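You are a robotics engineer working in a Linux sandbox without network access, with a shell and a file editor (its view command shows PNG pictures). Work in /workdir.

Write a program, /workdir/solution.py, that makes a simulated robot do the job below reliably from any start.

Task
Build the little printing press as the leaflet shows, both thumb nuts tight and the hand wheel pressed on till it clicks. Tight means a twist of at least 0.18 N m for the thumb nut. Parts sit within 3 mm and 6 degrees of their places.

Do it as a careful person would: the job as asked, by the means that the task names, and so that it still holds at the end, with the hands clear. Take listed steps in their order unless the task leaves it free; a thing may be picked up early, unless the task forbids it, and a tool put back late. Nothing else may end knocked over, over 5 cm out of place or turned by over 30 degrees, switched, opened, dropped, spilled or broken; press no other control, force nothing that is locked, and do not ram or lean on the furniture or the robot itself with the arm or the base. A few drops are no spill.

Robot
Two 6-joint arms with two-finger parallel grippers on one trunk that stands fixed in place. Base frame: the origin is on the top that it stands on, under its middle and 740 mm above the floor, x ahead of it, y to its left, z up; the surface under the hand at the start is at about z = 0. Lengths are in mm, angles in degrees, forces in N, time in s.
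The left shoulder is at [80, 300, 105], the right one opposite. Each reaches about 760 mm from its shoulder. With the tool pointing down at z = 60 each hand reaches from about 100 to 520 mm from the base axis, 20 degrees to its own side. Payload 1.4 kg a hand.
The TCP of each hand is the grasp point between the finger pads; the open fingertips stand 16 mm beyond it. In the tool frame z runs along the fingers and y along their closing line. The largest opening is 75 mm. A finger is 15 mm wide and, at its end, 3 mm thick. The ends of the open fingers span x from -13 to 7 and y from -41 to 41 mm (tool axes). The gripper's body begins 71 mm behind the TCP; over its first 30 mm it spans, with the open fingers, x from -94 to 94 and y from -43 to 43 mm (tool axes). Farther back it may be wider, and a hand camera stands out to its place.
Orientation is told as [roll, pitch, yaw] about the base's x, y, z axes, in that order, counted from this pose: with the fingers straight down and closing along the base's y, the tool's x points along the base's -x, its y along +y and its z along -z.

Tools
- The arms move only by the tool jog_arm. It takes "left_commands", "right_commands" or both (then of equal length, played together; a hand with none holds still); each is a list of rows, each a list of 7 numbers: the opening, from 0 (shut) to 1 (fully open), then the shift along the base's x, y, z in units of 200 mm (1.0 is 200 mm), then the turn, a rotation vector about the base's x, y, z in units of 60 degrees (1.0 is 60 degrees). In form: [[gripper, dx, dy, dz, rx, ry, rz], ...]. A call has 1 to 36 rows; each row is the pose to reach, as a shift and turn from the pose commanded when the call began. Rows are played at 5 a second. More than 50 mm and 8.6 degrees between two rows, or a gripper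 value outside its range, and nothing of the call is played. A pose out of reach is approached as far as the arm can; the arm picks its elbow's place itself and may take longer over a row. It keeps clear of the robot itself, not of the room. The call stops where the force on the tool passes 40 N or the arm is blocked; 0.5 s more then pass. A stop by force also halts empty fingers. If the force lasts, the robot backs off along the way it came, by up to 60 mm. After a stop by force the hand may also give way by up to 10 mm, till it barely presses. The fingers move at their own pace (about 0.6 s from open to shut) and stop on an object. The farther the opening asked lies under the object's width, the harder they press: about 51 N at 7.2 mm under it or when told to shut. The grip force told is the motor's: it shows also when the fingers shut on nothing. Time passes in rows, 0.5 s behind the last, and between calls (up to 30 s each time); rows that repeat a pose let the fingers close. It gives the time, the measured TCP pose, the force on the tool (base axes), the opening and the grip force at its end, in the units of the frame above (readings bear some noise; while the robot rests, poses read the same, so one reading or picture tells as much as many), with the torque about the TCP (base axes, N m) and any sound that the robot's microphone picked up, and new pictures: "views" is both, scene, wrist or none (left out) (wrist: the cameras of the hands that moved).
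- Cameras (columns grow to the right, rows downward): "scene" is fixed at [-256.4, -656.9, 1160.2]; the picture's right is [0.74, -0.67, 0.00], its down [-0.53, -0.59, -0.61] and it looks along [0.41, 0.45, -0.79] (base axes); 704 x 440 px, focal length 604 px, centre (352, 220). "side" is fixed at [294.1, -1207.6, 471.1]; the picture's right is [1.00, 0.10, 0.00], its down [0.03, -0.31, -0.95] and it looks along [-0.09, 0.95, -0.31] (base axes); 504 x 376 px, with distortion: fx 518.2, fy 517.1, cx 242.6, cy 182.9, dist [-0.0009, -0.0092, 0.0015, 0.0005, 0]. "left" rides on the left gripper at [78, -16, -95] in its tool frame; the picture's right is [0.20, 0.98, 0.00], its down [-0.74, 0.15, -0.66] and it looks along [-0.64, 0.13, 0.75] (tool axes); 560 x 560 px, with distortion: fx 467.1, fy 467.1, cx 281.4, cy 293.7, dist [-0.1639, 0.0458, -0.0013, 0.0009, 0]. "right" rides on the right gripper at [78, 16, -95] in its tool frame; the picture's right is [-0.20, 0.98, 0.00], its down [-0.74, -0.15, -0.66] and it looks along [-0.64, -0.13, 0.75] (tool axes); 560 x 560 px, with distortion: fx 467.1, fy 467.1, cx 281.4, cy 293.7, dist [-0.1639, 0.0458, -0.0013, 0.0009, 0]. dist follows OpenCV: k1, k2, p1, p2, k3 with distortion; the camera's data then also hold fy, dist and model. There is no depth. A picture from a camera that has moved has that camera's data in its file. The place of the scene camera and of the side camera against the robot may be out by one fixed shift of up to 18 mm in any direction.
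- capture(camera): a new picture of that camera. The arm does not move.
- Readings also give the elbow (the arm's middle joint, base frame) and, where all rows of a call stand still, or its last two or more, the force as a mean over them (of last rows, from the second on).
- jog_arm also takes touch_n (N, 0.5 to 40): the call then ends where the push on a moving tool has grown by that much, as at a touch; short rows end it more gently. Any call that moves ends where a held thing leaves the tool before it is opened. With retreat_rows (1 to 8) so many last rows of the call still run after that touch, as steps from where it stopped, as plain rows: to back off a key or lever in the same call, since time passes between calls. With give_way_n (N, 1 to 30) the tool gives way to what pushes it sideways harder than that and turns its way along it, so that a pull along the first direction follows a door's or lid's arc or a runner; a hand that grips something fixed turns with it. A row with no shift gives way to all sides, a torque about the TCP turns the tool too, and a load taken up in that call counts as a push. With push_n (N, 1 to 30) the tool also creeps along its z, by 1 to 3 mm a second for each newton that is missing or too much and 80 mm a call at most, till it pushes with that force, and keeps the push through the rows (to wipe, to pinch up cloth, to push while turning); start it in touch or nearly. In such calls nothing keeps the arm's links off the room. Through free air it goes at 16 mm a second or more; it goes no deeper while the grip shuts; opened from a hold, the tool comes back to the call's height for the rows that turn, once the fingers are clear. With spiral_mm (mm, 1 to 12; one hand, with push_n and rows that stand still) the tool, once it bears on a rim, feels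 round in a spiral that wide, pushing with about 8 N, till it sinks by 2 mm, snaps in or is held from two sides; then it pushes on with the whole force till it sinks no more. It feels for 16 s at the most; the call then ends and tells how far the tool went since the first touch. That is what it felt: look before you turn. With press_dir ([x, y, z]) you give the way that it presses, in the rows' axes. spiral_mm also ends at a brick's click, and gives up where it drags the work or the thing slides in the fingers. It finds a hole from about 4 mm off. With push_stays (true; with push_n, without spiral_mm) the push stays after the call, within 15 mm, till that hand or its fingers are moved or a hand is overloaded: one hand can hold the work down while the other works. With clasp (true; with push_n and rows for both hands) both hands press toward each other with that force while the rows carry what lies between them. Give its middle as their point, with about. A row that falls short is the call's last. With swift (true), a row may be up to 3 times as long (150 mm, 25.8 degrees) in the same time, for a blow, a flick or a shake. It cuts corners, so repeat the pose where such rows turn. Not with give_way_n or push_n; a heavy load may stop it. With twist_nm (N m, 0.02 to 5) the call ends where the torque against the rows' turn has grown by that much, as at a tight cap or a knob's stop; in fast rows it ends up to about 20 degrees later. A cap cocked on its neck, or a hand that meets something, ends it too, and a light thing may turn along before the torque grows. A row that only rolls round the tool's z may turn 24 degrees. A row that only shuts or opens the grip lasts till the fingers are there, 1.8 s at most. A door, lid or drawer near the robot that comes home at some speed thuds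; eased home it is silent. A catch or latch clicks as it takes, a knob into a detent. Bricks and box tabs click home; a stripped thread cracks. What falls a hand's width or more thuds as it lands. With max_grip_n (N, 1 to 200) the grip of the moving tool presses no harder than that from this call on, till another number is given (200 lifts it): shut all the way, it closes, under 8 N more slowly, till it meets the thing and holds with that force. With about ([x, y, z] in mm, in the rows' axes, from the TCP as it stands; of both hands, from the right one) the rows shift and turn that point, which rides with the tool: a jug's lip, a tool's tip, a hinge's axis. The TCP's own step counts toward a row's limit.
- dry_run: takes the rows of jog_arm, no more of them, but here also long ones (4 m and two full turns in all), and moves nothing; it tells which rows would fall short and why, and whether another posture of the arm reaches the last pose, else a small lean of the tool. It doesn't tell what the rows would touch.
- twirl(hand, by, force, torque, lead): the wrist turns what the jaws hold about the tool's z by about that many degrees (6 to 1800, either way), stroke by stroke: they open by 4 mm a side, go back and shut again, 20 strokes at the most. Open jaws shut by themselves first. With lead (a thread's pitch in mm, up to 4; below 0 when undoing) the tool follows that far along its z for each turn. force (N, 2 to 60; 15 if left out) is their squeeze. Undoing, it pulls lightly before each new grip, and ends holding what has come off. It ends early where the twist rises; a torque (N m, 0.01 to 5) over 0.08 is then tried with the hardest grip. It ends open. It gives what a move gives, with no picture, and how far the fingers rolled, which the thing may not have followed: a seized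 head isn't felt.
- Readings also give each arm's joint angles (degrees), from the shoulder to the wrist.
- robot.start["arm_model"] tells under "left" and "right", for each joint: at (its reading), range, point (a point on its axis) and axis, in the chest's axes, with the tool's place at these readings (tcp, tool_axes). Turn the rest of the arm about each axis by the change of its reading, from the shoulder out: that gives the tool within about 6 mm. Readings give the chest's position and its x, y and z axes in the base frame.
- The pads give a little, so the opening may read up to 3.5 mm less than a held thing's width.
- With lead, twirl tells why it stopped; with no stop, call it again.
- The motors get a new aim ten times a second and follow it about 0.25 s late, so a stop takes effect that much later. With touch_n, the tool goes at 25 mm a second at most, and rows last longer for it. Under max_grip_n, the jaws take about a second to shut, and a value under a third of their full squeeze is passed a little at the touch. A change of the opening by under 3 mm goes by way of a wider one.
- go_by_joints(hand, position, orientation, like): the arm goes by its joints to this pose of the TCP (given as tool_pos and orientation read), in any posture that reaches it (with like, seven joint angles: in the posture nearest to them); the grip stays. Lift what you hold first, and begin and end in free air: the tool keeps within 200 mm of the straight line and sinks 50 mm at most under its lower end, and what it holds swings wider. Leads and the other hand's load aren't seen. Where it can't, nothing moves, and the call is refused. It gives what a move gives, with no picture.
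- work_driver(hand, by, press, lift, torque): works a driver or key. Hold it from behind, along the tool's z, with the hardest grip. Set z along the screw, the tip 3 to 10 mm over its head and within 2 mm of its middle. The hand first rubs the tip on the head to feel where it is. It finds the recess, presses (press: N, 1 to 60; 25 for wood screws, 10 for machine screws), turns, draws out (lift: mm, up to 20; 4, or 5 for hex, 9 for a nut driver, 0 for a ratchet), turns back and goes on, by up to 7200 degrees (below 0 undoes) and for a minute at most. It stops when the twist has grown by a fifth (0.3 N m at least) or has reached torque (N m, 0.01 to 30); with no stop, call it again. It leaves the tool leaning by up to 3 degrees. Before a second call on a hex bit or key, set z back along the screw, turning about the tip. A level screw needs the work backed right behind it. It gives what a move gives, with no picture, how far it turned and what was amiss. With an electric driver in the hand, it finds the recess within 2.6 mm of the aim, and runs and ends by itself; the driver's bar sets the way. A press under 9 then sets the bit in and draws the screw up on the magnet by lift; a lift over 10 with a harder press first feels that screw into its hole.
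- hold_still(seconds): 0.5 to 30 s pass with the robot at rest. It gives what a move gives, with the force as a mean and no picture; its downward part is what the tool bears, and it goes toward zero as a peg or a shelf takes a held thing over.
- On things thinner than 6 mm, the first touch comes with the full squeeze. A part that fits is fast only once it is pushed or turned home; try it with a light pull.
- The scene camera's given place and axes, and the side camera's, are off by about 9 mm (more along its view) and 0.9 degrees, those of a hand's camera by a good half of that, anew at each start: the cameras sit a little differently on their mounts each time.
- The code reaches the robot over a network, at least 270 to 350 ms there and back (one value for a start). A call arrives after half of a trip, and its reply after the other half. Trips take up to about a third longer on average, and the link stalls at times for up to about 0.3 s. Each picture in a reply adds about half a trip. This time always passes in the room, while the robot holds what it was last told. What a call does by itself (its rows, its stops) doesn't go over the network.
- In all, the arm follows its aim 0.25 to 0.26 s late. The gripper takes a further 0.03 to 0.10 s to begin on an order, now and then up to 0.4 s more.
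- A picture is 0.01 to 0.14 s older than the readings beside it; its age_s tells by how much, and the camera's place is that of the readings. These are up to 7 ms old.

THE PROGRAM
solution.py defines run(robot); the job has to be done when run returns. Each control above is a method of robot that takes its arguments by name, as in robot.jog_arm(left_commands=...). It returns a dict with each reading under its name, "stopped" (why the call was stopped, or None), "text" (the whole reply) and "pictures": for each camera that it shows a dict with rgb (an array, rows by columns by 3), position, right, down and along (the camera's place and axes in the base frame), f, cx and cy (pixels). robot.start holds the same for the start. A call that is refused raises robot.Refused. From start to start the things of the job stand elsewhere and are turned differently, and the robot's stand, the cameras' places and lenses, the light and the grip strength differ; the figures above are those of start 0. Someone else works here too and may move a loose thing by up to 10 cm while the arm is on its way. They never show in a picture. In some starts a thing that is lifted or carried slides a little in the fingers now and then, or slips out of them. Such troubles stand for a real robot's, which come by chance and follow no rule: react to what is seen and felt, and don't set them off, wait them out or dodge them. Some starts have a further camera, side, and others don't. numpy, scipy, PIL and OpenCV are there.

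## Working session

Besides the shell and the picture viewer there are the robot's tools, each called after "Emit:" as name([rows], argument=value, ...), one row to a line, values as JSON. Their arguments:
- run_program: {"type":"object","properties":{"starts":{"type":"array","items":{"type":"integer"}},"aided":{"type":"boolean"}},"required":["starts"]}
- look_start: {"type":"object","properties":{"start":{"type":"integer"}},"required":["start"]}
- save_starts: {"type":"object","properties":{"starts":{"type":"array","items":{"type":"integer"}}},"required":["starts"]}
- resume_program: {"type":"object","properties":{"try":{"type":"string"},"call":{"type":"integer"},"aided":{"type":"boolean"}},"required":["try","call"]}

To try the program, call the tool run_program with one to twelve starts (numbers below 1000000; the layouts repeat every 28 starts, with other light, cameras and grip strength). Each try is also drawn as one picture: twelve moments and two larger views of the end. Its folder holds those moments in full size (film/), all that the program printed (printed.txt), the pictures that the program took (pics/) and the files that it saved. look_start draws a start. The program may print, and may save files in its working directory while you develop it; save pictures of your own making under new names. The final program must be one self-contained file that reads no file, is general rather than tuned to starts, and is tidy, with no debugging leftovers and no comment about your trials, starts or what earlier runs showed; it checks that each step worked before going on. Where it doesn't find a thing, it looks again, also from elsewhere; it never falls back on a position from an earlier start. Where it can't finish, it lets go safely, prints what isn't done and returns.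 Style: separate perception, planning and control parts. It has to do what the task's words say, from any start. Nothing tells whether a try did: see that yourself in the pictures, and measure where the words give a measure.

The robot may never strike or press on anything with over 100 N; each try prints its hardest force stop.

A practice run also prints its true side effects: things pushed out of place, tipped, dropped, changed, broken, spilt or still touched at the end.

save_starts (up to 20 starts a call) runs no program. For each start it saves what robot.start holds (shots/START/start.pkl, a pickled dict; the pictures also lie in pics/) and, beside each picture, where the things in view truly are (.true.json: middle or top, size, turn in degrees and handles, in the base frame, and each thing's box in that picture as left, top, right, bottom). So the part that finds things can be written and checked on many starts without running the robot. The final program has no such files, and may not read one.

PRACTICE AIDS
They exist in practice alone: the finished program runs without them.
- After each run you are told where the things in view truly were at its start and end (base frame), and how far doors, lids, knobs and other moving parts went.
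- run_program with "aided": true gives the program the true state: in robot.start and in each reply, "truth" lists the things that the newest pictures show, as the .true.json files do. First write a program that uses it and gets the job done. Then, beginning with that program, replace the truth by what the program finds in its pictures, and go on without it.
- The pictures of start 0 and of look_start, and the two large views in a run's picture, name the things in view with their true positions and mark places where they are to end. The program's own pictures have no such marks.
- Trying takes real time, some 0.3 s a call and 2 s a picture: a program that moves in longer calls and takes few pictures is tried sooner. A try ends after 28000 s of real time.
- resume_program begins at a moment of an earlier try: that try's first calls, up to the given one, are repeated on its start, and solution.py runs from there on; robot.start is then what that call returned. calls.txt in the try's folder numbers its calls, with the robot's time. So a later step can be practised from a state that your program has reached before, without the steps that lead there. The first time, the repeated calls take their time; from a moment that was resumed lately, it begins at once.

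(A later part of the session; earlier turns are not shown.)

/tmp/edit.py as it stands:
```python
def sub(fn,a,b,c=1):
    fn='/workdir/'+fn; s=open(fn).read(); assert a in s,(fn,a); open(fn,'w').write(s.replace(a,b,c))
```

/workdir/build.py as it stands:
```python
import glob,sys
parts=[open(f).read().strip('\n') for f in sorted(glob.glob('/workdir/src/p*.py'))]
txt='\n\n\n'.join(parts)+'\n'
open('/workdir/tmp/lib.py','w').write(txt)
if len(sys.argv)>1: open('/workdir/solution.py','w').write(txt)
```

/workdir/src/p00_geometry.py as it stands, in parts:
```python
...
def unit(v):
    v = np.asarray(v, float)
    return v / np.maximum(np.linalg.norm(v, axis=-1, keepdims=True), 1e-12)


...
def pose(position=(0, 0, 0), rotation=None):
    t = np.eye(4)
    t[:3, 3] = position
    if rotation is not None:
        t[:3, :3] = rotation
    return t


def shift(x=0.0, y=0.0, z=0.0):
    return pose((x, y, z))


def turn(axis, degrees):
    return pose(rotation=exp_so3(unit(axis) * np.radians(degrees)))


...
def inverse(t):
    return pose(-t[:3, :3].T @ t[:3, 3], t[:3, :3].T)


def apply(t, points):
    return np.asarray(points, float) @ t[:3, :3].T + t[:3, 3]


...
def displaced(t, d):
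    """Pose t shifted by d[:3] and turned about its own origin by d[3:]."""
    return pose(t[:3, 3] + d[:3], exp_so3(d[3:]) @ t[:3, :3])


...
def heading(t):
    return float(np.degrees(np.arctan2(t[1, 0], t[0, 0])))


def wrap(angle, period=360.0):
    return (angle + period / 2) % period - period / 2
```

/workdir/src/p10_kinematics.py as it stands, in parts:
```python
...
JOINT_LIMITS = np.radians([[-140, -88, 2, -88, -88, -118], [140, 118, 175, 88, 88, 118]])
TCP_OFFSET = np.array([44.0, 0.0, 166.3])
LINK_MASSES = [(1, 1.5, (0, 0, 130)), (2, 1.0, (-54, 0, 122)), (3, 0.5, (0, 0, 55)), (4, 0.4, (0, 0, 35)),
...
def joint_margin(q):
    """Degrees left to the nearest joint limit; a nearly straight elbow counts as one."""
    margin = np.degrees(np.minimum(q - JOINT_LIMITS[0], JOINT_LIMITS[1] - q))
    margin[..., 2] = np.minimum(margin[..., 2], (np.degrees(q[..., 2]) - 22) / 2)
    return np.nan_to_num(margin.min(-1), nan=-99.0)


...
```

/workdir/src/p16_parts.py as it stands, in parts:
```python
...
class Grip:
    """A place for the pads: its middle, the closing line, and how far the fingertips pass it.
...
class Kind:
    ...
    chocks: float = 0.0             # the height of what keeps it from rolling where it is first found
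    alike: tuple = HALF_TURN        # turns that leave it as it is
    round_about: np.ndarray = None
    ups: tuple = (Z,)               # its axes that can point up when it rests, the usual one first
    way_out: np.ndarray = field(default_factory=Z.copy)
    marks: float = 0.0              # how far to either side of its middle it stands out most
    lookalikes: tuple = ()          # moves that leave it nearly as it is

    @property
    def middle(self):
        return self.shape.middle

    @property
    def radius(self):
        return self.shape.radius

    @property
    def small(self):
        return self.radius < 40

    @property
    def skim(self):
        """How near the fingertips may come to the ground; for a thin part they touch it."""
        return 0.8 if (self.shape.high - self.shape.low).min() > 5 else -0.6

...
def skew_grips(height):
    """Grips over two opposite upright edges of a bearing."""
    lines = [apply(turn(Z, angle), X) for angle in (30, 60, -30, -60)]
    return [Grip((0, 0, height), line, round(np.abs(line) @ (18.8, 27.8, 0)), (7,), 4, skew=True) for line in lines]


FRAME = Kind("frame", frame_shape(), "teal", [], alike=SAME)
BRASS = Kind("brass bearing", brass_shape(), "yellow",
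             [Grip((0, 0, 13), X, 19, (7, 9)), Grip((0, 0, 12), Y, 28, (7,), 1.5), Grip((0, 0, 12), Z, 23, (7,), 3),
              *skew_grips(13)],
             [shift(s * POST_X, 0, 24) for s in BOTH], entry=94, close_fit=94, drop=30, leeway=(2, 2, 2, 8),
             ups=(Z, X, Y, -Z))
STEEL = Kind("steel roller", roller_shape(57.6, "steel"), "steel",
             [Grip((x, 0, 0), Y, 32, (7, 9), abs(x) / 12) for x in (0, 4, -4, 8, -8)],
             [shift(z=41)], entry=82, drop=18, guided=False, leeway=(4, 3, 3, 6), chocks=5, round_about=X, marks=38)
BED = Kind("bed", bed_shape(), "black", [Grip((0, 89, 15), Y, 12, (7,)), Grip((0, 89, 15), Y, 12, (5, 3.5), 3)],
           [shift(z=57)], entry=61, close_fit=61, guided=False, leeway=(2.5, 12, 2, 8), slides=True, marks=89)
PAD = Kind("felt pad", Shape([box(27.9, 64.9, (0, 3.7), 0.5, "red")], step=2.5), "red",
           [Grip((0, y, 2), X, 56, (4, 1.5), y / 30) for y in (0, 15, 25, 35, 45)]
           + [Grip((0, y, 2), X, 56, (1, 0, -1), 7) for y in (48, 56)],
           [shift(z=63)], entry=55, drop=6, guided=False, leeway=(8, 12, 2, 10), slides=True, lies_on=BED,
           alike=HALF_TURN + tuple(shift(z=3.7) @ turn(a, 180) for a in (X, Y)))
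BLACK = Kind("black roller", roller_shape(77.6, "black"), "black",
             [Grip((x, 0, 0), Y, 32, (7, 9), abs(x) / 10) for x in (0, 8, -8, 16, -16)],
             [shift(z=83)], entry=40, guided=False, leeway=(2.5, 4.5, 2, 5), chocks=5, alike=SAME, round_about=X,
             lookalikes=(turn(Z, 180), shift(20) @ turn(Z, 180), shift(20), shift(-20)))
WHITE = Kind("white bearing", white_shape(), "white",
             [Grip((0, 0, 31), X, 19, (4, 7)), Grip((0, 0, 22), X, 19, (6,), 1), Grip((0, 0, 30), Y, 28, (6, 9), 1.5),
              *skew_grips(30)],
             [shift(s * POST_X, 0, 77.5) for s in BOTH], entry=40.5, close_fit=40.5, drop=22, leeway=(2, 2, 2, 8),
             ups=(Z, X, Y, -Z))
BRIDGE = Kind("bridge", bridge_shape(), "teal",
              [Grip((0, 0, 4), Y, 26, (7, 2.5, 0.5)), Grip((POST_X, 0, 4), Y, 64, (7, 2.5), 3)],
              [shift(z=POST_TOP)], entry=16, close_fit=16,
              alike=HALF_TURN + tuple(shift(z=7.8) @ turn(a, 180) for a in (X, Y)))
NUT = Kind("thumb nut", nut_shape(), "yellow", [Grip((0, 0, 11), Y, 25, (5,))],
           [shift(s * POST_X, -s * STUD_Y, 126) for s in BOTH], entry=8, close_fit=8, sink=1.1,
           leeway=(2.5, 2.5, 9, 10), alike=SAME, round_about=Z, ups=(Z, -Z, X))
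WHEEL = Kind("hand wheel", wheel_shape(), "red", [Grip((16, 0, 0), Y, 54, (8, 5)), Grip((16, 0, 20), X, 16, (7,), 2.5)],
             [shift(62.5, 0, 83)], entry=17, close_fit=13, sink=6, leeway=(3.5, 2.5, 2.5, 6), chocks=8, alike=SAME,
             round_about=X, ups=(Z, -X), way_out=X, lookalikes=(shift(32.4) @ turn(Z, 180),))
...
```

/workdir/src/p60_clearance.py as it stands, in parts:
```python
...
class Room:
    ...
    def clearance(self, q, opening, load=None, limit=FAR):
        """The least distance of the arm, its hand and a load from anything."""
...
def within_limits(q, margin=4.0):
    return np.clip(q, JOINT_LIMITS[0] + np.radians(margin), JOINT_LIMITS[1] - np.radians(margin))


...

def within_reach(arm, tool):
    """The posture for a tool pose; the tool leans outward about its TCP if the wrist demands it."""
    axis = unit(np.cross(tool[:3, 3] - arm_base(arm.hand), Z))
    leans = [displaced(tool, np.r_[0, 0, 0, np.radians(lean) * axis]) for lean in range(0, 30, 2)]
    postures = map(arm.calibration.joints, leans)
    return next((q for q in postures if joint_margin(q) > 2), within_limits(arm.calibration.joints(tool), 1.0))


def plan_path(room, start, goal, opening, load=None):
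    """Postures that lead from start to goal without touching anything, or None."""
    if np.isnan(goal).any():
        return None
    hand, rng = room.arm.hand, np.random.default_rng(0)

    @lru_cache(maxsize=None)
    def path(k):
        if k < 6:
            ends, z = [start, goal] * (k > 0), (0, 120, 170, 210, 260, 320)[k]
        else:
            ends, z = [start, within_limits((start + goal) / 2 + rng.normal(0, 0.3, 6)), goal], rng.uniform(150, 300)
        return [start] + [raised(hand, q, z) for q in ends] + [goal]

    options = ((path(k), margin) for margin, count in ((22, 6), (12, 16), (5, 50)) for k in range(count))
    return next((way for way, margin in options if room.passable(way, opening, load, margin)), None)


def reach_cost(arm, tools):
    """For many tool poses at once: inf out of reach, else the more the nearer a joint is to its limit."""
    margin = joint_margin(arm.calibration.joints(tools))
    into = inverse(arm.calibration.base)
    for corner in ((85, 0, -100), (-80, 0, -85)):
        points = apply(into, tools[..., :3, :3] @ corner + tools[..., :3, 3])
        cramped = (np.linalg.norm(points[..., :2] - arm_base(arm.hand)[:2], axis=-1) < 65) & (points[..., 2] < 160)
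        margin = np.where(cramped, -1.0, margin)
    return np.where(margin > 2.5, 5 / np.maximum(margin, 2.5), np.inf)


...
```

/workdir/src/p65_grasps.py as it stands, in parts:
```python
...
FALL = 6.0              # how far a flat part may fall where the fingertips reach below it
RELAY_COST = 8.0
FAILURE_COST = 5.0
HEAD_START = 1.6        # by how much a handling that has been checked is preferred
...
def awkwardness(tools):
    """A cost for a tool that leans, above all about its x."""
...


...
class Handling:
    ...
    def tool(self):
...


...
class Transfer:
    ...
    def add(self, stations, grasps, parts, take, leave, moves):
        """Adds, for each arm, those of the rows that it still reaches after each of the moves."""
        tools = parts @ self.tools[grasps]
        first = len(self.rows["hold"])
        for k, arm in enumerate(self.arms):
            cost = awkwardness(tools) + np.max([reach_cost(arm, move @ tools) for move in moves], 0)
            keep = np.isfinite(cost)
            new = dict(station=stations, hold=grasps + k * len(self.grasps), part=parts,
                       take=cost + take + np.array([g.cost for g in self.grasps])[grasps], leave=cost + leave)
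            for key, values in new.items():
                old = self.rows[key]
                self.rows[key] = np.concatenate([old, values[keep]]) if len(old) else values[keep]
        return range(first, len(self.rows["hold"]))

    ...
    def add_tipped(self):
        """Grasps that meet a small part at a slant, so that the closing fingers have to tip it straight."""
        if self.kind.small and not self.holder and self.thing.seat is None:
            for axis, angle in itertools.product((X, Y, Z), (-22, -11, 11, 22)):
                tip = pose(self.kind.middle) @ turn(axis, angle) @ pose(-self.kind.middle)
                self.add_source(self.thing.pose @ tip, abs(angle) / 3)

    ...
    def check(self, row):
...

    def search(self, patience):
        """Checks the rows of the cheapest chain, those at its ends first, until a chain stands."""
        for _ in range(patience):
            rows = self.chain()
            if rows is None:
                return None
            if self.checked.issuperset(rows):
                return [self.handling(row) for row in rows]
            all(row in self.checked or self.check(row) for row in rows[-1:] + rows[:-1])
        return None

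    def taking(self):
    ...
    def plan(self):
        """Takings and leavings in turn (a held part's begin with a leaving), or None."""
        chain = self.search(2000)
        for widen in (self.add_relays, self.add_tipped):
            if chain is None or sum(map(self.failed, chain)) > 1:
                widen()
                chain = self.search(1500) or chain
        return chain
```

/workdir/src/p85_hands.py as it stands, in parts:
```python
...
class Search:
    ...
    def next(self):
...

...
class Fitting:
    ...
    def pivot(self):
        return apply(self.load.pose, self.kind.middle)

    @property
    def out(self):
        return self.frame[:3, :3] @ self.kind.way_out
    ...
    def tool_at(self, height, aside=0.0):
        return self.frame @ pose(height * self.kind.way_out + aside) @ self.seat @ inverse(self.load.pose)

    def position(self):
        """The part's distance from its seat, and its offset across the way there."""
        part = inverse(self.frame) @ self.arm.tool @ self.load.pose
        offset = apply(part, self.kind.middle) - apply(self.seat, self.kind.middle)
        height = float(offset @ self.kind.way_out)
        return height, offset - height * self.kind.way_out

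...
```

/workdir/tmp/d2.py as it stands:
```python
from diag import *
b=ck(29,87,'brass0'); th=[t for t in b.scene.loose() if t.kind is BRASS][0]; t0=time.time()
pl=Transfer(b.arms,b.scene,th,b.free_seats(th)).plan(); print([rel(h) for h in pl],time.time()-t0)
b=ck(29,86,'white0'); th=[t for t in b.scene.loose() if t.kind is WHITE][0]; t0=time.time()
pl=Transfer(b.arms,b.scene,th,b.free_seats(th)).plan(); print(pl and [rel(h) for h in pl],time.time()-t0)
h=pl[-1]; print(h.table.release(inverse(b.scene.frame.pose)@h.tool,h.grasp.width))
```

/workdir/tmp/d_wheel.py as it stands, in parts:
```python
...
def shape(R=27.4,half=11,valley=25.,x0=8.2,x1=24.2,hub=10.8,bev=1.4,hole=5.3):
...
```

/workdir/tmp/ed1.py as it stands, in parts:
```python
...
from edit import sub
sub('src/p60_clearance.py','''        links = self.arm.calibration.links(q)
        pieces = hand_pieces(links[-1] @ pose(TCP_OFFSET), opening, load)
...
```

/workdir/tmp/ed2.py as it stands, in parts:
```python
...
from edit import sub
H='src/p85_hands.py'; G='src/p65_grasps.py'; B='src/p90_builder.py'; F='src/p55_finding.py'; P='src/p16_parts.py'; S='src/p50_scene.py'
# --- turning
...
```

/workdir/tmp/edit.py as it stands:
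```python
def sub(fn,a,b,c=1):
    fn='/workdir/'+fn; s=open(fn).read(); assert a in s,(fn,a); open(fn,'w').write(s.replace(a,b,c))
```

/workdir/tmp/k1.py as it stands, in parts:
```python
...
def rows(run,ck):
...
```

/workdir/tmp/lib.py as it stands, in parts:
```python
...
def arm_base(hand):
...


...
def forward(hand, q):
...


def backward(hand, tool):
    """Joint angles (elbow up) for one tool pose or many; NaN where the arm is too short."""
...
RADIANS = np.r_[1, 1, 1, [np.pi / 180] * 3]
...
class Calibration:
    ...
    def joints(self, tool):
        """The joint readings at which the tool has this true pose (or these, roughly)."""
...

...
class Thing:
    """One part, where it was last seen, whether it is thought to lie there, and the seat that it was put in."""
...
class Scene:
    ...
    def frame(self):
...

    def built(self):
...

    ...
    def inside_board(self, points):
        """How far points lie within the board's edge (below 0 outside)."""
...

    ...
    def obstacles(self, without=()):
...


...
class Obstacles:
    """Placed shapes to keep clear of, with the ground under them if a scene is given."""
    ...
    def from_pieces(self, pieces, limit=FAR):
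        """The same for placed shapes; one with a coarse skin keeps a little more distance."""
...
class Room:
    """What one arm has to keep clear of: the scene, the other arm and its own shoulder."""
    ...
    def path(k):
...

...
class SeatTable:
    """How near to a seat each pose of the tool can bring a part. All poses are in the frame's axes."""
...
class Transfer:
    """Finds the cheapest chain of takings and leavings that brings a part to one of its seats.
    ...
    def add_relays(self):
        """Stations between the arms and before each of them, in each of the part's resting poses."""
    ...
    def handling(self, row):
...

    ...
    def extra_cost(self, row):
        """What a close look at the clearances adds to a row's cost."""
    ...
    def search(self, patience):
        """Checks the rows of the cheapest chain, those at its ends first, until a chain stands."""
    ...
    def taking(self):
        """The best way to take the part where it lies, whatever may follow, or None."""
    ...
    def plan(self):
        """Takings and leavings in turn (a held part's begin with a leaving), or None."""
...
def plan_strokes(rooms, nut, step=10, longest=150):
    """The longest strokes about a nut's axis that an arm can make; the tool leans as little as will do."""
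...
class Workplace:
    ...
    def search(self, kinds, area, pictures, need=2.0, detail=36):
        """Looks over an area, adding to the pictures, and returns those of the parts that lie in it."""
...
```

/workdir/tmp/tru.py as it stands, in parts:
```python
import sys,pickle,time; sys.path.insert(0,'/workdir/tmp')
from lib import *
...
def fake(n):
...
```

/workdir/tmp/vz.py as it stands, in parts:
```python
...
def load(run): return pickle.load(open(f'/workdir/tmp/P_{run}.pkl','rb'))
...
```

```bash
cd /workdir; export OMP_NUM_THREADS=1; python3 - <<'E'
import sys; sys.path.insert(0,'/workdir/tmp')
from edit import sub
sub('src/p16_parts.py','''[Grip((0, 0, 31), X, 19, (4, 7)), Grip((0, 0, 22), X, 19, (6,), 1), Grip((0, 0, 30), Y, 28, (6, 9), 1.5),
              *skew_grips(30)],''','''[Grip((0, 0, 31), X, 19, (4, 7)), Grip((0, 0, 22), X, 19, (6,), 1), Grip((0, 0, 16), X, 19, (6, 10), 2),
              Grip((0, 0, 30), Y, 28, (6, 9), 1.5), *skew_grips(30)],''')
E
python3 build.py; cd tmp; python3 d2.py; cat > t16.py <<'E'
"""Random calibrations and frame poses: which seats have no handling?"""
from tru import *
from multiprocessing import Pool
def make(seed,jitter=True):
    rng=np.random.default_rng(seed); n=seed%28; arms,sc=fake(n)
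    for a in arms:
        v=a.calibration.values; v[6:12]=np.clip(rng.normal(0,1,6),-2.3,2.3)*[0,.3,.3,2.7,1.6,2.6]+[0,.15,-.25,-.5,0,0]; v[4]=-.8
    if jitter:
        f=sc.frame; others=Obstacles(sc.obstacles([f]))
        for _ in range(200):
            t=shift(*rng.uniform(-25,25,2))@f.pose@turn(Z,rng.uniform(0,360))
            if others.from_pieces([(FRAME.shape,t)],20)>12 and sc.inside_board(apply(t,FRAME.shape.corners)).min()>0: f.pose=t; break
    return arms,sc
def one(seed):
    arms,sc=make(seed,JIT); d=(sc.frame.pose[:3,3]-arm_base('left'))[:2]
    out='%3d L%d r%d b%d rel%d J4 %.0f %.0f:'%(seed,seed%28,np.linalg.norm(d),np.degrees(np.arctan2(d[1],d[0])),wrap(heading(sc.frame.pose)-np.degrees(np.arctan2(d[1],d[0]))),arms[0].calibration.values[9],arms[1].calibration.values[9]); bad=''
    for kind in (BRASS,STEEL,BED,PAD,BLACK,WHITE,BRIDGE,NUT,WHEEL):
        things=[t for t in sc.things if t.kind is kind]
        while len(things)<len(kind.seats): things.append(Thing(kind,shift(200,-130,6))); sc.things.append(things[-1])
        for th in things:
            filled=[(t.kind,t.seat) for t in sc.built()]
            tbs=[SeatTable(kind,s,filled) for s in kind.seats if not any(k is kind and s is z for k,z in filled)]
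            tr=Transfer(arms,sc,th,tbs); pl=tr.plan(); seat=tbs[0].seat
            if pl is None:
                ok=any(np.isfinite(tr.rows['leave'][r]) and (r in tr.checked or np.isfinite(tr.extra_cost(r))) for r in tr.tables)
                bad+=' %s:%s'%(kind.name[:5],'SEAT' if not ok else 'TAKE' if not Transfer(arms,sc,th,[]).taking() else 'CHAIN')
            else:
                seat=pl[-1].table.seat
                if kind is NUT and plan_strokes([Room(a,sc,[th],a.other.parking) for a in arms],sc.frame.pose@seat) is None: bad+=' STROKES'
            th.pose=sc.frame.pose@seat; th.seat=seat
    for t in sc.built():
        if t.kind.slides and not Transfer(arms,sc,t,[]).taking(): bad+=' nudge-'+t.kind.name[:4]
    return out+bad if bad else ''
JIT=sys.argv[-1]!='fix'
if __name__=='__main__':
    with Pool(2) as p:
        for o in p.imap(one,range(int(sys.argv[1]),int(sys.argv[2])) if sys.argv[1]!='-' else [int(a) for a in sys.argv[2].split(',')]):
            if o: print(o,flush=True)
    print('done')
E
nohup python3 t16.py 0 84 > t16a.log 2>&1 &
sleep 480; cat t16a.log
```

```text
['l tcp[160. 292.  26.] lean19 w19 q[-14.  -9. 141.  68. -10. -34.] g[ 0. -3. 21.]', 'l tcp[420. 258.  27.] lean30 w19 q[ 13.  28. 103.  57.  29. -77.] g[ 0. -3. 21.]', 'l tcp[420. 254.  26.] lean0 w19 q[ -1.  22. 101.  59.  -1. -91.] g[-0.  1. 20.]', 'l tcp[272. 159.  50.] lean0 w19 q[-44.   1. 121.  61.  -0.  86.] g[-0.  1. 20.]'] 4.883179426193237
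['l tcp[132.  95.  28.] lean22 w19 q[-77.  19. 112.  71. -11.  24.] g[ 0. -1. 22.]', 'l tcp[400. 300. 105.] lean23 w19 q[ 17.  22.  90.  74.  20. -81.] g[ 0. -1. 22.]'] 0.7942397594451904
(22.0, 5.1180452046890625)
  2 L2 r297 b4 rel-6 J4 -7 -2: brass:SEAT brass:SEAT white:CHAIN white:CHAIN
 14 L14 r351 b-14 rel98 J4 -7 -3: bed:CHAIN bridg:CHAIN
 30 L2 r311 b-3 rel179 J4 -1 2: brass:SEAT white:CHAIN
 45 L17 r291 b-23 rel-79 J4 2 1: white:TAKE
 47 L19 r390 b-35 rel-51 J4 -6 -3: nudge-felt
 65 L9 r294 b-15 rel98 J4 -5 0: bed:CHAIN
done
```

```bash
cd /workdir/tmp; export OMP_NUM_THREADS=1; cat > t17.py <<'E'
from t16 import *
import noway
def upto(seed,kind0,jit=True):
    arms,sc=make(seed,jit)
    for kind in (BRASS,STEEL,BED,PAD,BLACK,WHITE,BRIDGE,NUT,WHEEL):
        things=[t for t in sc.things if t.kind is kind]
        if kind is kind0: return arms,sc,things[0],[SeatTable(kind,s,[(t.kind,t.seat) for t in sc.built()]) for s in kind.seats]
        for th,seat in zip(things,kind.seats): th.pose=sc.frame.pose@seat; th.seat=seat
def show(seed,kind):
    arms,sc,th,tbs=upto(seed,kind); tr=Transfer(arms,sc,th,tbs)
    src=[r for r in range(len(tr.rows['hold'])) if tr.rows['station'][r]==0 and np.isfinite(tr.extra_cost(r))]
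    goal=[r for r in tr.tables if np.isfinite(tr.extra_cost(r))]
    print(seed,kind.name,th.middle,'src',len(src),'goal',len(goal),'of',len(tr.tables))
    for r in src[:3]: print('  S',tr.rows['hold'][r],rel(tr.handling(r)))
    for r in goal[:5]: print('  G',tr.rows['hold'][r],rel(tr.handling(r)))
    tr.add_relays(); R=tr.rows; print('  stations',tr.stations)
    for r in goal[:5]:
        rows=np.flatnonzero((R['hold']==R['hold'][r])&(R['station']>1)); print('  relay rows',len(rows),np.isfinite(R['take'][rows]).sum(),sum(np.isfinite(tr.extra_cost(k)) for k in rows[:40]))
    t0=time.time(); print(tr.search(1500) is not None,len(tr.checked),time.time()-t0)
if __name__=='__main__':
    show(14,BED); show(65,BED); show(14,BRIDGE)
E
python3 t17.py
```

```text
14 bed [363.   521.99  24.85] src 51 goal 10 of 24
  S 3 l tcp[452. 523.  38.] lean0 w12 q[ 22.  40.  71.  76.   0. 110.] g[-1. 89. 24.]
  S 4 l tcp[452. 522.  38.] lean7 w12 q[ 19.  38.  77.  70.  -7. 108.] g[-0. 89. 24.]
  S 5 l tcp[452. 521.  38.] lean15 w12 q[ 16.  36.  83.  65. -14. 106.] g[ 1. 89. 24.]
  G 100 r tcp[311. 211.  81.] lean68 w12 q[ 57.  29. 103. -16. -27.  -7.] g[-11.  89.  18.]
  G 101 r tcp[311. 212.  82.] lean60 w12 q[ 58.  30.  95.  -0. -25. -10.] g[-10.  89.  19.]
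  G 102 r tcp[311. 212.  84.] lean52 w12 q[ 58.  33.  84.  15. -22. -12.] g[-10.  89.  21.]
  G 103 r tcp[311. 213.  85.] lean45 w12 q[ 59.  38.  71.  30. -20. -13.] g[-9. 89. 22.]
  G 136 r tcp[311. 210.  82.] lean68 w12 q[ 57.  28. 104. -16. -27.  -7.] g[-12.  89.  19.]
  stations 36
  relay rows 0 0 0
  relay rows 0 0 0
  relay rows 0 0 0
  relay rows 0 0 0
  relay rows 0 0 0
False 0 0.00037384033203125
65 bed [212.08 628.98  20.85] src 47 goal 6 of 26
  S 2 l tcp[135. 585.  34.] lean8 w12 q[ 82.  10. 113.  55.  -4. -36.] g[-2. 89. 24.]
  S 3 l tcp[134. 586.  34.] lean0 w12 q[ 84.  16. 107.  61.   0. -34.] g[-1. 89. 24.]
  S 4 l tcp[134. 587.  34.] lean7 w12 q[ 86.  22. 101.  68.   4. -31.] g[-0. 89. 24.]
  G 102 r tcp[254. 222.  84.] lean52 w12 q[ 67.  31.  87.  10. -15. -15.] g[-10.  89.  21.]
  G 138 r tcp[254. 221.  85.] lean52 w12 q[ 67.  31.  87.  10. -15. -15.] g[-11.  89.  22.]
  G 118 r tcp[430. 196.  81.] lean68 w12 q[ 47.  45.  77.  -4. -35. -20.] g[11. 89. 18.]
  G 119 r tcp[430. 197.  82.] lean60 w12 q[ 48.  47.  65.  13. -32. -24.] g[10. 89. 19.]
  G 155 r tcp[430. 195.  82.] lean68 w12 q[ 47.  44.  77.  -4. -35. -20.] g[12. 89. 19.]
  stations 40
  relay rows 0 0 0
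  relay rows 0 0 0
  relay rows 0 0 0
  relay rows 0 0 0
  relay rows 0 0 0
False 2 0.028348207473754883
14 bridge [ 433.65 -182.98   17.9 ] src 247 goal 53 of 62
  S 35 l tcp[ 434. -173.   27.] lean45 w26 q[-47.  61.  43.  48.  31.  31.] g[-10.   0.  13.]
  S 64 l tcp[ 434. -171.   28.] lean45 w26 q[-47.  61.  43.  48.  31.  32.] g[-12.   0.  14.]
  S 145 l tcp[ 434. -130.   24.] lean38 w64 q[-46.  58.  46.  56.  27.  36.] g[53. -0. 10.]
  G 155 l tcp[396. 170. 136.] lean38 w64 q[ -1.  23.  90.  80.  38. -84.] g[42.  0. 12.]
  G 156 l tcp[396. 171. 135.] lean45 w64 q[  1.  25.  92.  80.  45. -80.] g[41.  0. 11.]
  G 90 l tcp[396. 170. 136.] lean37 w64 q[ -1.  23.  90.  80.  38. -84.] g[42.  0. -4.]
  G 91 l tcp[396. 171. 135.] lean45 w64 q[  1.  25.  92.  80.  45. -80.] g[41.  0. -3.]
  G 253 r tcp[400. 203. 130.] lean68 w26 q[ 47.  34.  82.   2. -36. -12.] g[-9.  0.  6.]
  stations 66
  relay rows 0 0 0
  relay rows 0 0 0
  relay rows 0 0 0
  relay rows 0 0 0
  relay rows 0 0 0
False 4 0.055968284606933594
```

```bash
cd /workdir; export OMP_NUM_THREADS=1; cat > tmp/ed3.py <<'E'
import sys; sys.path.insert(0,'/workdir/tmp')
from edit import sub
H='src/p85_hands.py'; G='src/p65_grasps.py'; B='src/p90_builder.py'; C='src/p60_clearance.py'; P='src/p16_parts.py'
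sub(C,'''def within_reach(arm, tool):
    """The posture for a tool pose; the tool leans outward about its TCP if the wrist demands it."""
    axis = unit(np.cross(tool[:3, 3] - arm_base(arm.hand), Z))
    leans = [displaced(tool, np.r_[0, 0, 0, np.radians(lean) * axis]) for lean in range(0, 30, 2)]
    postures = map(arm.calibration.joints, leans)
    return next((q for q in postures if joint_margin(q) > 2), within_limits(arm.calibration.joints(tool), 1.0))
''','''def eased(arm, tool, point, leans):
    """A tool pose that leans outward about one of its points by the first of some angles that the wrist allows."""
    pivot = pose(apply(tool, point))
    axis = np.cross((pivot - arm.foot)[:3, 3], Z)
    tools = (pivot @ turn(axis, lean) @ inverse(pivot) @ tool for lean in leans)
    return next((t for t in tools if joint_margin(arm.calibration.joints(t)) > 2), tool)


def within_reach(arm, tool):
    """The posture for a tool pose; the tool leans outward about its TCP if the wrist demands it."""
    return within_limits(arm.calibration.joints(eased(arm, tool, (0, 0, 0), range(0, 30, 2))), 1.0)
''')
sub(C,'''def reach_cost(arm, tools):
    """For many tool poses at once: inf out of reach, else the more the nearer a joint is to its limit."""
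    margin = joint_margin(arm.calibration.joints(tools))
    into = inverse(arm.calibration.base)
''','''def reach_cost(arm, tools, most_lean=0.0):
    """For many tool poses at once: inf out of reach, else the more the nearer a joint is to its limit.

    Where the wrist would bend too far, the tool may lean outward by some degrees, at a cost.
    """
    q, into = arm.calibration.joints(tools), inverse(arm.calibration.base)
    lean = np.clip(np.degrees(q[..., WRIST] - JOINT_LIMITS[1, WRIST]) + 2.6, 0, most_lean)
    q[..., WRIST] -= np.radians(lean)
    margin = joint_margin(q)
''')
sub(C,'5 / np.maximum(margin, 2.5), np.inf)','5 / np.maximum(margin, 2.5) + 2 * lean, np.inf)')
sub('src/p10_kinematics.py','TCP_OFFSET =','WRIST = 3\nTCP_OFFSET =')
sub(G,'''        """Adds, for each arm, those of the rows that it still reaches after each of the moves."""''','''        """Adds, for each arm, the rows that it reaches after the first move and, leaning a little, after the others."""''')
sub(G,'''            cost = awkwardness(tools) + np.max([reach_cost(arm, move @ tools) for move in moves], 0)
''','''            reach = [reach_cost(arm, move @ tools, MOST_LEAN * (move is not moves[0])) for move in moves]
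            cost = awkwardness(tools) + np.max(reach, 0)
''')
sub(G,'RELAY_COST = 8.0\n','MOST_LEAN = 5.0         # degrees by which a part may lean where it enters the frame\nRELAY_COST = 8.0\n')
sub(G,'abs(angle) / 3)','12 + abs(angle) / 3)')
sub(G,'''        """Checks the rows of the cheapest chain, those at its ends first, until a chain stands."""
        for _ in range(patience):
            rows = self.chain()
            if rows is None:
                return None
            if self.checked.issuperset(rows):
                return [self.handling(row) for row in rows]
            all(row in self.checked or self.check(row) for row in rows[-1:] + rows[:-1])
        return None
''','''        """Checks the rows of the cheapest chain, those at its ends first, until a chain stands."""
        for _ in range(patience):
            rows = self.chain()
            if rows is None or self.checked.issuperset(rows):
                return rows
            all(row in self.checked or self.check(row) for row in rows[-1:] + rows[:-1])
        return None
''')
sub(G,'''        chain = self.search(2000)
        for widen in (self.add_relays, self.add_tipped):
            if chain is None or sum(map(self.failed, chain)) > 1:
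                widen()
                chain = self.search(1500) or chain
        return chain''','''        rows = self.search(2000)
        for widen in (self.add_relays, self.add_tipped):
            if rows is None or self.rows["leave"][rows[::-2]].sum() + self.rows["take"][rows[-2::-2]].sum() > RELAY_COST + 2:
                widen()
                rows = self.search(1500) or rows
        return rows and [self.handling(row) for row in rows]''')
sub(P,'''    @property
    def radius(self):
        return self.shape.radius
''','''    @property
    def nose(self):
        """The point that goes first into the frame."""
        return self.middle - self.way_out * (self.middle - self.shape.low)

    @property
    def radius(self):
        return self.shape.radius
''')
sub(H,'''        return apply(self.load.pose, self.kind.middle)

    @property
    def out''','''        return apply(self.load.pose, self.kind.nose)

    @property
    def out''')
sub(H,'''        return self.frame @ pose(height * self.kind.way_out + aside) @ self.seat @ inverse(self.load.pose)
''','''        tool = self.frame @ pose(height * self.kind.way_out + aside) @ self.seat @ inverse(self.load.pose)
        return eased(self.arm, tool, self.pivot, np.arange(0, MOST_LEAN + 2, 0.5))
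''')
sub(H,'offset = apply(part, self.kind.middle) - apply(self.seat, self.kind.middle)','offset = apply(part, self.kind.nose) - apply(self.seat, self.kind.nose)')
E
python3 tmp/ed3.py && python3 build.py; cd tmp; sed -i 's/print(tr.search(1500) is not None/print(tr.search(1500) is not None/' t17.py; time python3 t16.py - 2,14,30,65,45
```

```text
 14 L14 r351 b-14 rel98 J4 -7 -3: bridg:CHAIN
 45 L17 r291 b-23 rel-79 J4 2 1: white:TAKE
done
real	1m50.662s
user	2m11.943s
sys	0m0.939s
```

```bash
cd /workdir/tmp; export OMP_NUM_THREADS=1; cat mock1.py | head -60; time python3 t1.py 2>&1 | cut -c1-230
```

```text
"""Offline smoke test of the whole build with faked fits. usage: mock1.py layout"""
from mock import *
import full
class Mock0(Mock):
    def __init__(s,n):
        s.n=n; s.st=pickle.load(open(f'/workdir/shots/{n%28}/start.pkl','rb')); s.truth=pickle.load(open('/workdir/tmp/T.pkl','rb'))[n%28]; s.start=dict(s.st,truth=s.truth)
        s.p={h:forward(h,np.radians([20*SIDES[h],-35,105,70,0,0])) for h in SIDES}; s.o={h:75 for h in SIDES}
m=Mock0(int(sys.argv[1])); d=f'/tmp/mock_start{m.n}'; os.makedirs(d,exist_ok=True); os.chdir(d); open('dev.txt','w')
Calibration.sight=lambda *a:None
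lib.fit_shape=lambda shape,guess,pictures,prior,*a,**k: Fit(guess,.8,100,prior)
lib.settle_pose=lambda th,*a: Fit(th.pose,.8,100); lib.paint_match=lambda *a:1.0
def ts(b):
    arms,b.scene=fake(m.n%28)
    for a,f in zip(b.arms,arms): a.calibration=f.calibration; a.q=a.rest=a.sent=a.parking
Workplace.take_stock=ts
so=Arm.set_opening
def set_opening(s,o):
    so(s,o)
    if o==0: s.opening=m.o[s.hand]=sys._getframe(1).f_locals['grasp'].width if 'grasp' in sys._getframe(1).f_locals else s.load.grasp.width if s.load else 25
Arm.set_opening=set_opening
jog=m.jog_arm; cnt=[0]
def jog2(**k):
    o=dict(m.o); jog(**k)
    for h in SIDES:
        if m.o[h]==0: m.o[h]=o[h]
    r=m.reply()
    if 'twist_nm' in k:
        cnt[0]+=1
        if cnt[0]%6>2: r['stopped']='torque'
    if sys._getframe(4).f_code.co_name=='press_on': r['heard']='snap'
    return r
m.jog_arm=jog2
Fitting.enter=lambda s:(s.tap(np.zeros(3),s.kind.close_fit),np.zeros(3))[1]
dev.flush=lambda:keep.clear(); full.flush=dev.flush
full.full(m); os.system("grep -E '!!|CRASH|PRINT|Error|File|NOWAY|^  z' dev.txt | cut -c1-300")
 0 rL324  ste:l26/10/3 <l7,l0> bla:r22/0/7 whi:r22/1/5 whi:r29/1/4 <l7,l0> (l150/7) (l140/15) <l7,l0> 20s
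 1 rL226  ste:l26/10/3 <l0,l0> bla:r16/0/3 whi:r22/1/5 whi:r29/1/4 <l0,l0> bri:r29/0/3* (l150/0) (l130/7) <l0,l0> 19s
 2 rL306  bra:ll7/15/4 ste:l26/10/3 <l7,l0> bla:rl14/0/7 whi:l15/1/3 whi:l7/10/4 <l7,l0> (l150/0) (l140/15) han:l0/0/3* <l7,l0> 13s
 3 rL311  bra:Ll14/18/5 bra:lr22/27/4 ste:l26/10/3 fel:l14/3/3* <l7,l0> bla:r16/0/3 whi:l7/10/4 whi:r29/1/4 <l7,l0> bri:l45/0/3* (l140/7) (l150/0) <l7,l0> 15s
 4 rL362  ste:l26/10/3 <l0,l0> bla:l15/0/7 whi:l22/1/5 whi:l22/1/5 <l0,l0> bri:rl22/0/4 thu:rl15/0/5 (l150/7) (l140/22) han:rl7/0/7 <l0,l7> 12s
 5 rL364  ste:l26/10/3 <l0,l7> bla:l16/1/3 whi:l22/1/5 whi:l22/1/5 <l0,l7> (l140/15) (l150/15) han:rl0/0/8 <l0,l7> 19s
 6 rL206  ste:l21/12/3 fel:l14/3/3* <l0,l0> bla:rl14/0/7 whi:r22/1/5 whi:r37/1/4 <l0,l0> (l150/0) (l120/7) han:rl37/0/3* <l0,l0> 19s
 7 rL325  ste:l26/10/3 bed:l29/0/8* <l0,l0> bla:l7/0/3 whi:r29/1/4 whi:l22/1/5 <l0,l0> (l150/7) (l150/22) han:r67/0/3* <l0,l0> 8s
 8 rL348  ste:l26/10/3 <l7,l0> bla:l15/0/7 whi:l15/1/6 whi:l14/1/6 <l7,l0> bri:l45/0/3* (l150/7) (l140/15) <l7,l7> 9s
 9 rL275  ste:l26/10/3 <l0,l0> bla:r41/4/3 whi:l14/1/6 whi:rl15/1/6 <l0,l0> (l150/7) (l150/0) <l0,l0> 11s
10 rL338  bra:rl0/12/4 ste:l26/10/3 <l7,l0> bla:r16/0/3 whi:r22/1/5 whi:r22/1/5 <l7,l0> bri:rl14/0/8 (l150/0) (l150/22) <l7,l0> 12s
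11 rL254  ste:l21/12/3 fel:l14/3/3* <l0,l0> bla:l15/0/7 whi:l37/1/4 whi:rl15/1/6 <l0,l0> (l150/7) (l150/0) han:rl7/0/7 <l0,l0> 10s
12 rL204  ste:l26/18/3 <l0,l0> bla:r37/1/3 whi:l15/1/6 whi:ll15/1/6 <l0,l0> (l110/7) (l150/0) <l0,l0> 13s
13 rL181  ste:l21/13/3 fel:l14/3/3* <l0,l0> bla:l0/4/3 whi:l15/1/6 whi:l15/1/6 <l0,l0> (l140/7) (l130/7) han:rl0/0/8 <l0,l0> 10s
14 rL348  ste:l26/10/3 <l7,l0> bla:l15/0/7 whi:l15/1/6 whi:l22/1/5 <l7,l0> (l140/7) (l130/15) <l7,l0> 10s
15 rL361  bra:ll7/24/4 ste:l26/10/3 <l0,l0> bla:l16/1/3 whi:l15/1/3 whi:l15/1/6 <l0,l0> (l150/15) thu:rl22/0/4 (l130/15) han:l60/1/3* <l0,l7> 12s
16 rL150  ste:l26/10/3 fel:l14/3/3* <l0,l0> bla:r21/0/3 whi:l15/1/3 whi:r37/1/4 <l0,l0> bri:rl14/0/8 (l150/0) (l60/22) han:rl0/0/3* <l0,l0> 17s
17 rL282  ste:l26/10/3 bed:l22/0/8* <l0,l0> bla:l15/0/7 whi:l15/1/6 whi:ll15/1/6 <l0,l0> (l150/7) (l150/7) <l0,l0> 39s
18 rL370  ste:l26/10/3 <l7,l7> bla:r22/0/7 whi:r37/1/4 whi:l29/1/4 <l7,l7> (l140/15) (l130/22) <l7,r14> 27s
19 rL387  ste:l26/18/3 <l7,l7> bla:l15/0/7 whi:l15/1/6 whi:l22/1/5 <l7,l7> (l140/7) (l70/15) han:l67/0/3* <l7,r14> 13s
20 rL267  ste:l26/18/3 <l0,l0> bla:l7/0/3 whi:r22/1/5 whi:l15/1/6 <l0,l0> (l150/7) (l150/0) <l0,l0> 11s
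21 rL232  ste:l21/12/3 fel:l14/3/3* <l0,l0> bla:l16/0/3 whi:l7/10/4 whi:r37/1/4 <l0,l0> (l150/0) (l120/7) <l0,l0> 13s
22 rL356  ste:l26/10/3 <l0,l0> bla:l15/0/7 whi:rl15/1/6 whi:l15/1/6 <l0,l0> (l150/15) (l140/7) <l0,l0> 11s
23 rL421  bra:ll22/15/4 ste:l26/18/3 <l7,r14> bla:l22/0/7 whi:l22/1/5 whi:l29/1/4 <l7,r14> (l130/15) (l50/22) han:rl16/0/5 <l7,r14> 11s
24 rL395  ste:l26/10/3 <l7,l7> bla:rl14/0/7 whi:l15/1/6 whi:l22/1/5 <l7,l7> (l140/15) (l130/22) han:rl7/0/8 <l7,l7> 15s
25 rL414  ste:l26/10/3 bed:l29/0/8* <r7,l0> bla:r22/0/7 whi:l14/1/6 whi:r29/1/4 <r7,l0> (l140/15) (r50/15) <r7,l7> 8s
26 rL192  ste:l26/10/3 fel:l14/3/3* <l0,l0> bla:l7/0/3 whi:l0/10/5 whi:rr37/1/4 <l0,l0> bri:rl14/0/8 (l150/0) (l110/15) <l0,l0> 12s
27 rL326  ste:l26/10/3 <l0,l0> bla:rl14/0/7 whi:r37/4/4 whi:l37/1/4 <l0,l0> (l140/7) (l150/15) han:rl0/0/8 <l0,l0> 12s
real	3m31.137s
user	6m31.992s
sys	0m0.501s
```

```bash
cd /workdir/tmp; export OMP_NUM_THREADS=1; (time python3 mock1.py 3) 2>&1 | tail -12 & (python3 mock1.py 16) 2>&1 | tail -8; wait; cat ../solution.py
```

```text
[526 106/113s] PRINT The press is built.

real	1m55.161s
user	1m46.240s
sys	0m0.524s
  z170 h8 h4 h3 h8 h7 h8 h10 h12 h14 h16 h18 h20 h23 h25 h27 u30 u30 u30 u30 u30 u30 u30 u30 u30 u30 u30 u30 u30 u30 u30 u30 u30 u30 u30
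  z260 h8 h4 h5 h14 h28 u30 u30 u30 u30 u30 u30 u30 u30 u30 u30 u30 u30 u30 u30 u30 u30 u30 u30 u30 u30 u30 u30 u30 u30 u30 u30 u30 u30 u30 u30 u30 u30 u30 u30 u30 u30 u30
[472 290/299s]   !! the left arm has no clear way
[472 290/299s] PRINT The press is built.
[472 291/300s] NOWAY left [-84. -51. 131.  86.   4. 100.] [104. 191. 140.] -> [ 20. -35. 105.  70.   0.   0.] [247. 368. 249.]
  z170 h8 h4 h3 h8 h7 h8 h10 h12 h14 h16 h18 h20 h23 h25 h27 u30 u30 u30 u30 u30 u30 u30 u30 u30 u30 u30 u30 u30 u30 u30 u30 u30 u30 u30
  z260 h8 h4 h5 h14 h28 u30 u30 u30 u30 u30 u30 u30 u30 u30 u30 u30 u30 u30 u30 u30 u30 u30 u30 u30 u30 u30 u30 u30 u30 u30 u30 u30 u30 u30 u30 u30 u30 u30 u30 u30 u30 u30
[472 291/300s]   !! the left arm has no clear way
import sys; sys.path.insert(0,'/workdir/tmp')
from full import *
lib.ATTEMPTS=4
def run(robot):
    full(robot)
```

```bash
cd /workdir; export OMP_NUM_THREADS=1; grep -n "BEGIN hand" -A16 /tmp/mock_start16/dev.txt | cut -c1-330; cat > tmp/ed4.py <<'E'
import sys; sys.path.insert(0,'/workdir/tmp')
from edit import sub
C='src/p60_clearance.py'
sub(C,'''def plan_path(room, start, goal, opening, load=None):
    """Postures that lead from start to goal without touching anything, or None."""
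    if np.isnan(goal).any():
        return None
    hand, rng''','''def escape(room, q, opening, load):
    """Short steps from a cramped posture, each to where there is more room."""
    hand, rng = room.arm.hand, np.random.default_rng(0)
    way, best = [q], room.clearance(q, opening, load, 24)
    for _ in range(40):
        steps = [backward(hand, displaced(forward(hand, way[-1]), d))
                 for d in rng.uniform(-1, 1, (12, 6)) * RADIANS * np.repeat([4, 1], 3) * (best < 24)]
        clearances = [room.clearance(step, opening, load, 24) for step in steps]
        if max(clearances) > best + 0.2:
            way, best = way + [steps[int(np.argmax(clearances))]], max(clearances)
    return way


def plan_path(room, start, goal, opening, load=None):
    """Postures that lead from start to goal without touching anything, or None."""
    if np.isnan(goal).any():
        return None
    if path := plain_path(room, start, goal, opening, load):
        return path
    first, last = (escape(room, q, opening, load) for q in (start, goal))
    path = plain_path(room, first[-1], last[-1], opening, load)
    return path and first[:-1] + path + last[-2::-1]


def plain_path(room, start, goal, opening, load):
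    """A clear path that is straight, or raised, or raised and bent once; None if there is none."""
    hand, rng''')
sub(C,'''    for _ in range(40):
        steps = [backward(hand, displaced(forward(hand, way[-1]), d))
                 for d in rng.uniform(-1, 1, (12, 6)) * RADIANS * np.repeat([4, 1], 3) * (best < 24)]
        clearances = [room.clearance(step, opening, load, 24) for step in steps]
        if max(clearances) > best + 0.2:
            way, best = way + [steps[int(np.argmax(clearances))]], max(clearances)
    return way
''','''    for moves in rng.uniform(-1, 1, (40, 12, 6)) * RADIANS * np.repeat([4, 1], 3):
        if best < 24:
            steps = [backward(hand, displaced(forward(hand, way[-1]), move)) for move in moves]
            clearances = [room.clearance(step, opening, load, 24) for step in steps]
            if max(clearances) > best + 0.2:
                way, best = way + [steps[int(np.argmax(clearances))]], max(clearances)
    return way
''')
E
python3 tmp/ed4.py; python3 build.py; grep -n "^RADIANS" src/*.py; cd tmp; python3 mock1.py 16 | tail
```

```text
230:[424 90/96s] BEGIN hand0
231-[430 93/99s]  p108 examine hand wheel 2 0.8 100 [0. 0. 0. 0. 0. 0.]
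232-[430 97/104s]  p108 plan ['r tcp[ 291. -186.   41.] lean0 w54 q[ 33.   4. 121.  56.  -0. -55.] g[17.  0. -8.]', 'r tcp[290.  -3.  41.] lean0 w54 q[ 58.  23.  96.  61.  -1. -90.] g[17.  0. -8.]', 'l tcp[294.   8.  60.] lean15 w16 q[-39.  22.  98.  59.  15. -98.] g[16. -4. 28.]', 'l tcp[ 89. 191. 117.] lean0 w16 q[-77. -25. 12
233-[433 97/104s]  p109 pregrasp 0.8 100 [0. 0. 0. 0. 0. 0.]
234-[436 97/104s]  p109 closed 54 54 [ 0.3 -0.4  0.2  0.  -0.  -0.2]
235-[438 97/104s]  p110 in hand 0.8 100 [-0.  0.  0.  0.  0.  0.] 54
236-[438 99/106s]  p110 plan ['r tcp[287.  65.  41.] lean0 w54 q[57. 48. 56. 76. -1. -1.] g[17. -0. -8.]', 'l tcp[289.  69.  44.] lean8 w54 q[-50.  17. 103.  58.   8.  72.] g[13.  0. 11.]', 'l tcp[ 92. 195. 100.] lean8 w54 q[-80. -37. 134.  85.   8. 103.] g[13.  0. 11.]']
237-[440 99/106s]  p111 in hand 0.8 100 [ 0. -0. -0.  0. -0.  0.] 54
238-[450 101/107s]  p113 examine hand wheel 2 0.8 100 [0. 0. 0. 0. 0. 0.]
239-[450 101/108s]  p113 plan ['l tcp[290.  68.  42.] lean8 w54 q[-49.  17. 103.  58.   8.  72.] g[13.  0. 11.]', 'l tcp[ 92. 195. 100.] lean8 w54 q[-80. -37. 134.  85.   8. 103.] g[13.  0. 11.]']
240-[453 102/109s]  p114 pregrasp 0.8 100 [0. 0. 0. 0. 0. 0.]
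241-[456 102/109s]  p114 closed 54 54 [ 0.7  0.6  0.3 -0.  -0.   0.1]
242-[458 102/109s]  p115 in hand 0.8 100 [-0.  0. -0. -0.  0. -0.] 54
243-[458 102/109s]  p115 plan ['l tcp[ 92. 195. 100.] lean8 w54 q[-80. -37. 134.  85.   8. 103.] g[13.  0. 11.]']
244-[460 103/110s]  p116 in hand 0.8 100 [-0.  0. -0. -0. -0. -0.] 54
245-[460 103/110s]  p116 frame 0.8 100 [0. 0. 0. 0. 0. 0.]
246-[462 103/110s]  p117 in hand 0.8 100 [0. 0. 0. 0. 0. 0.] 54
src/p30_calibration.py:6:RADIANS = np.r_[1, 1, 1, [np.pi / 180] * 3]
[485 70/69s] PRINT The press is built.
```

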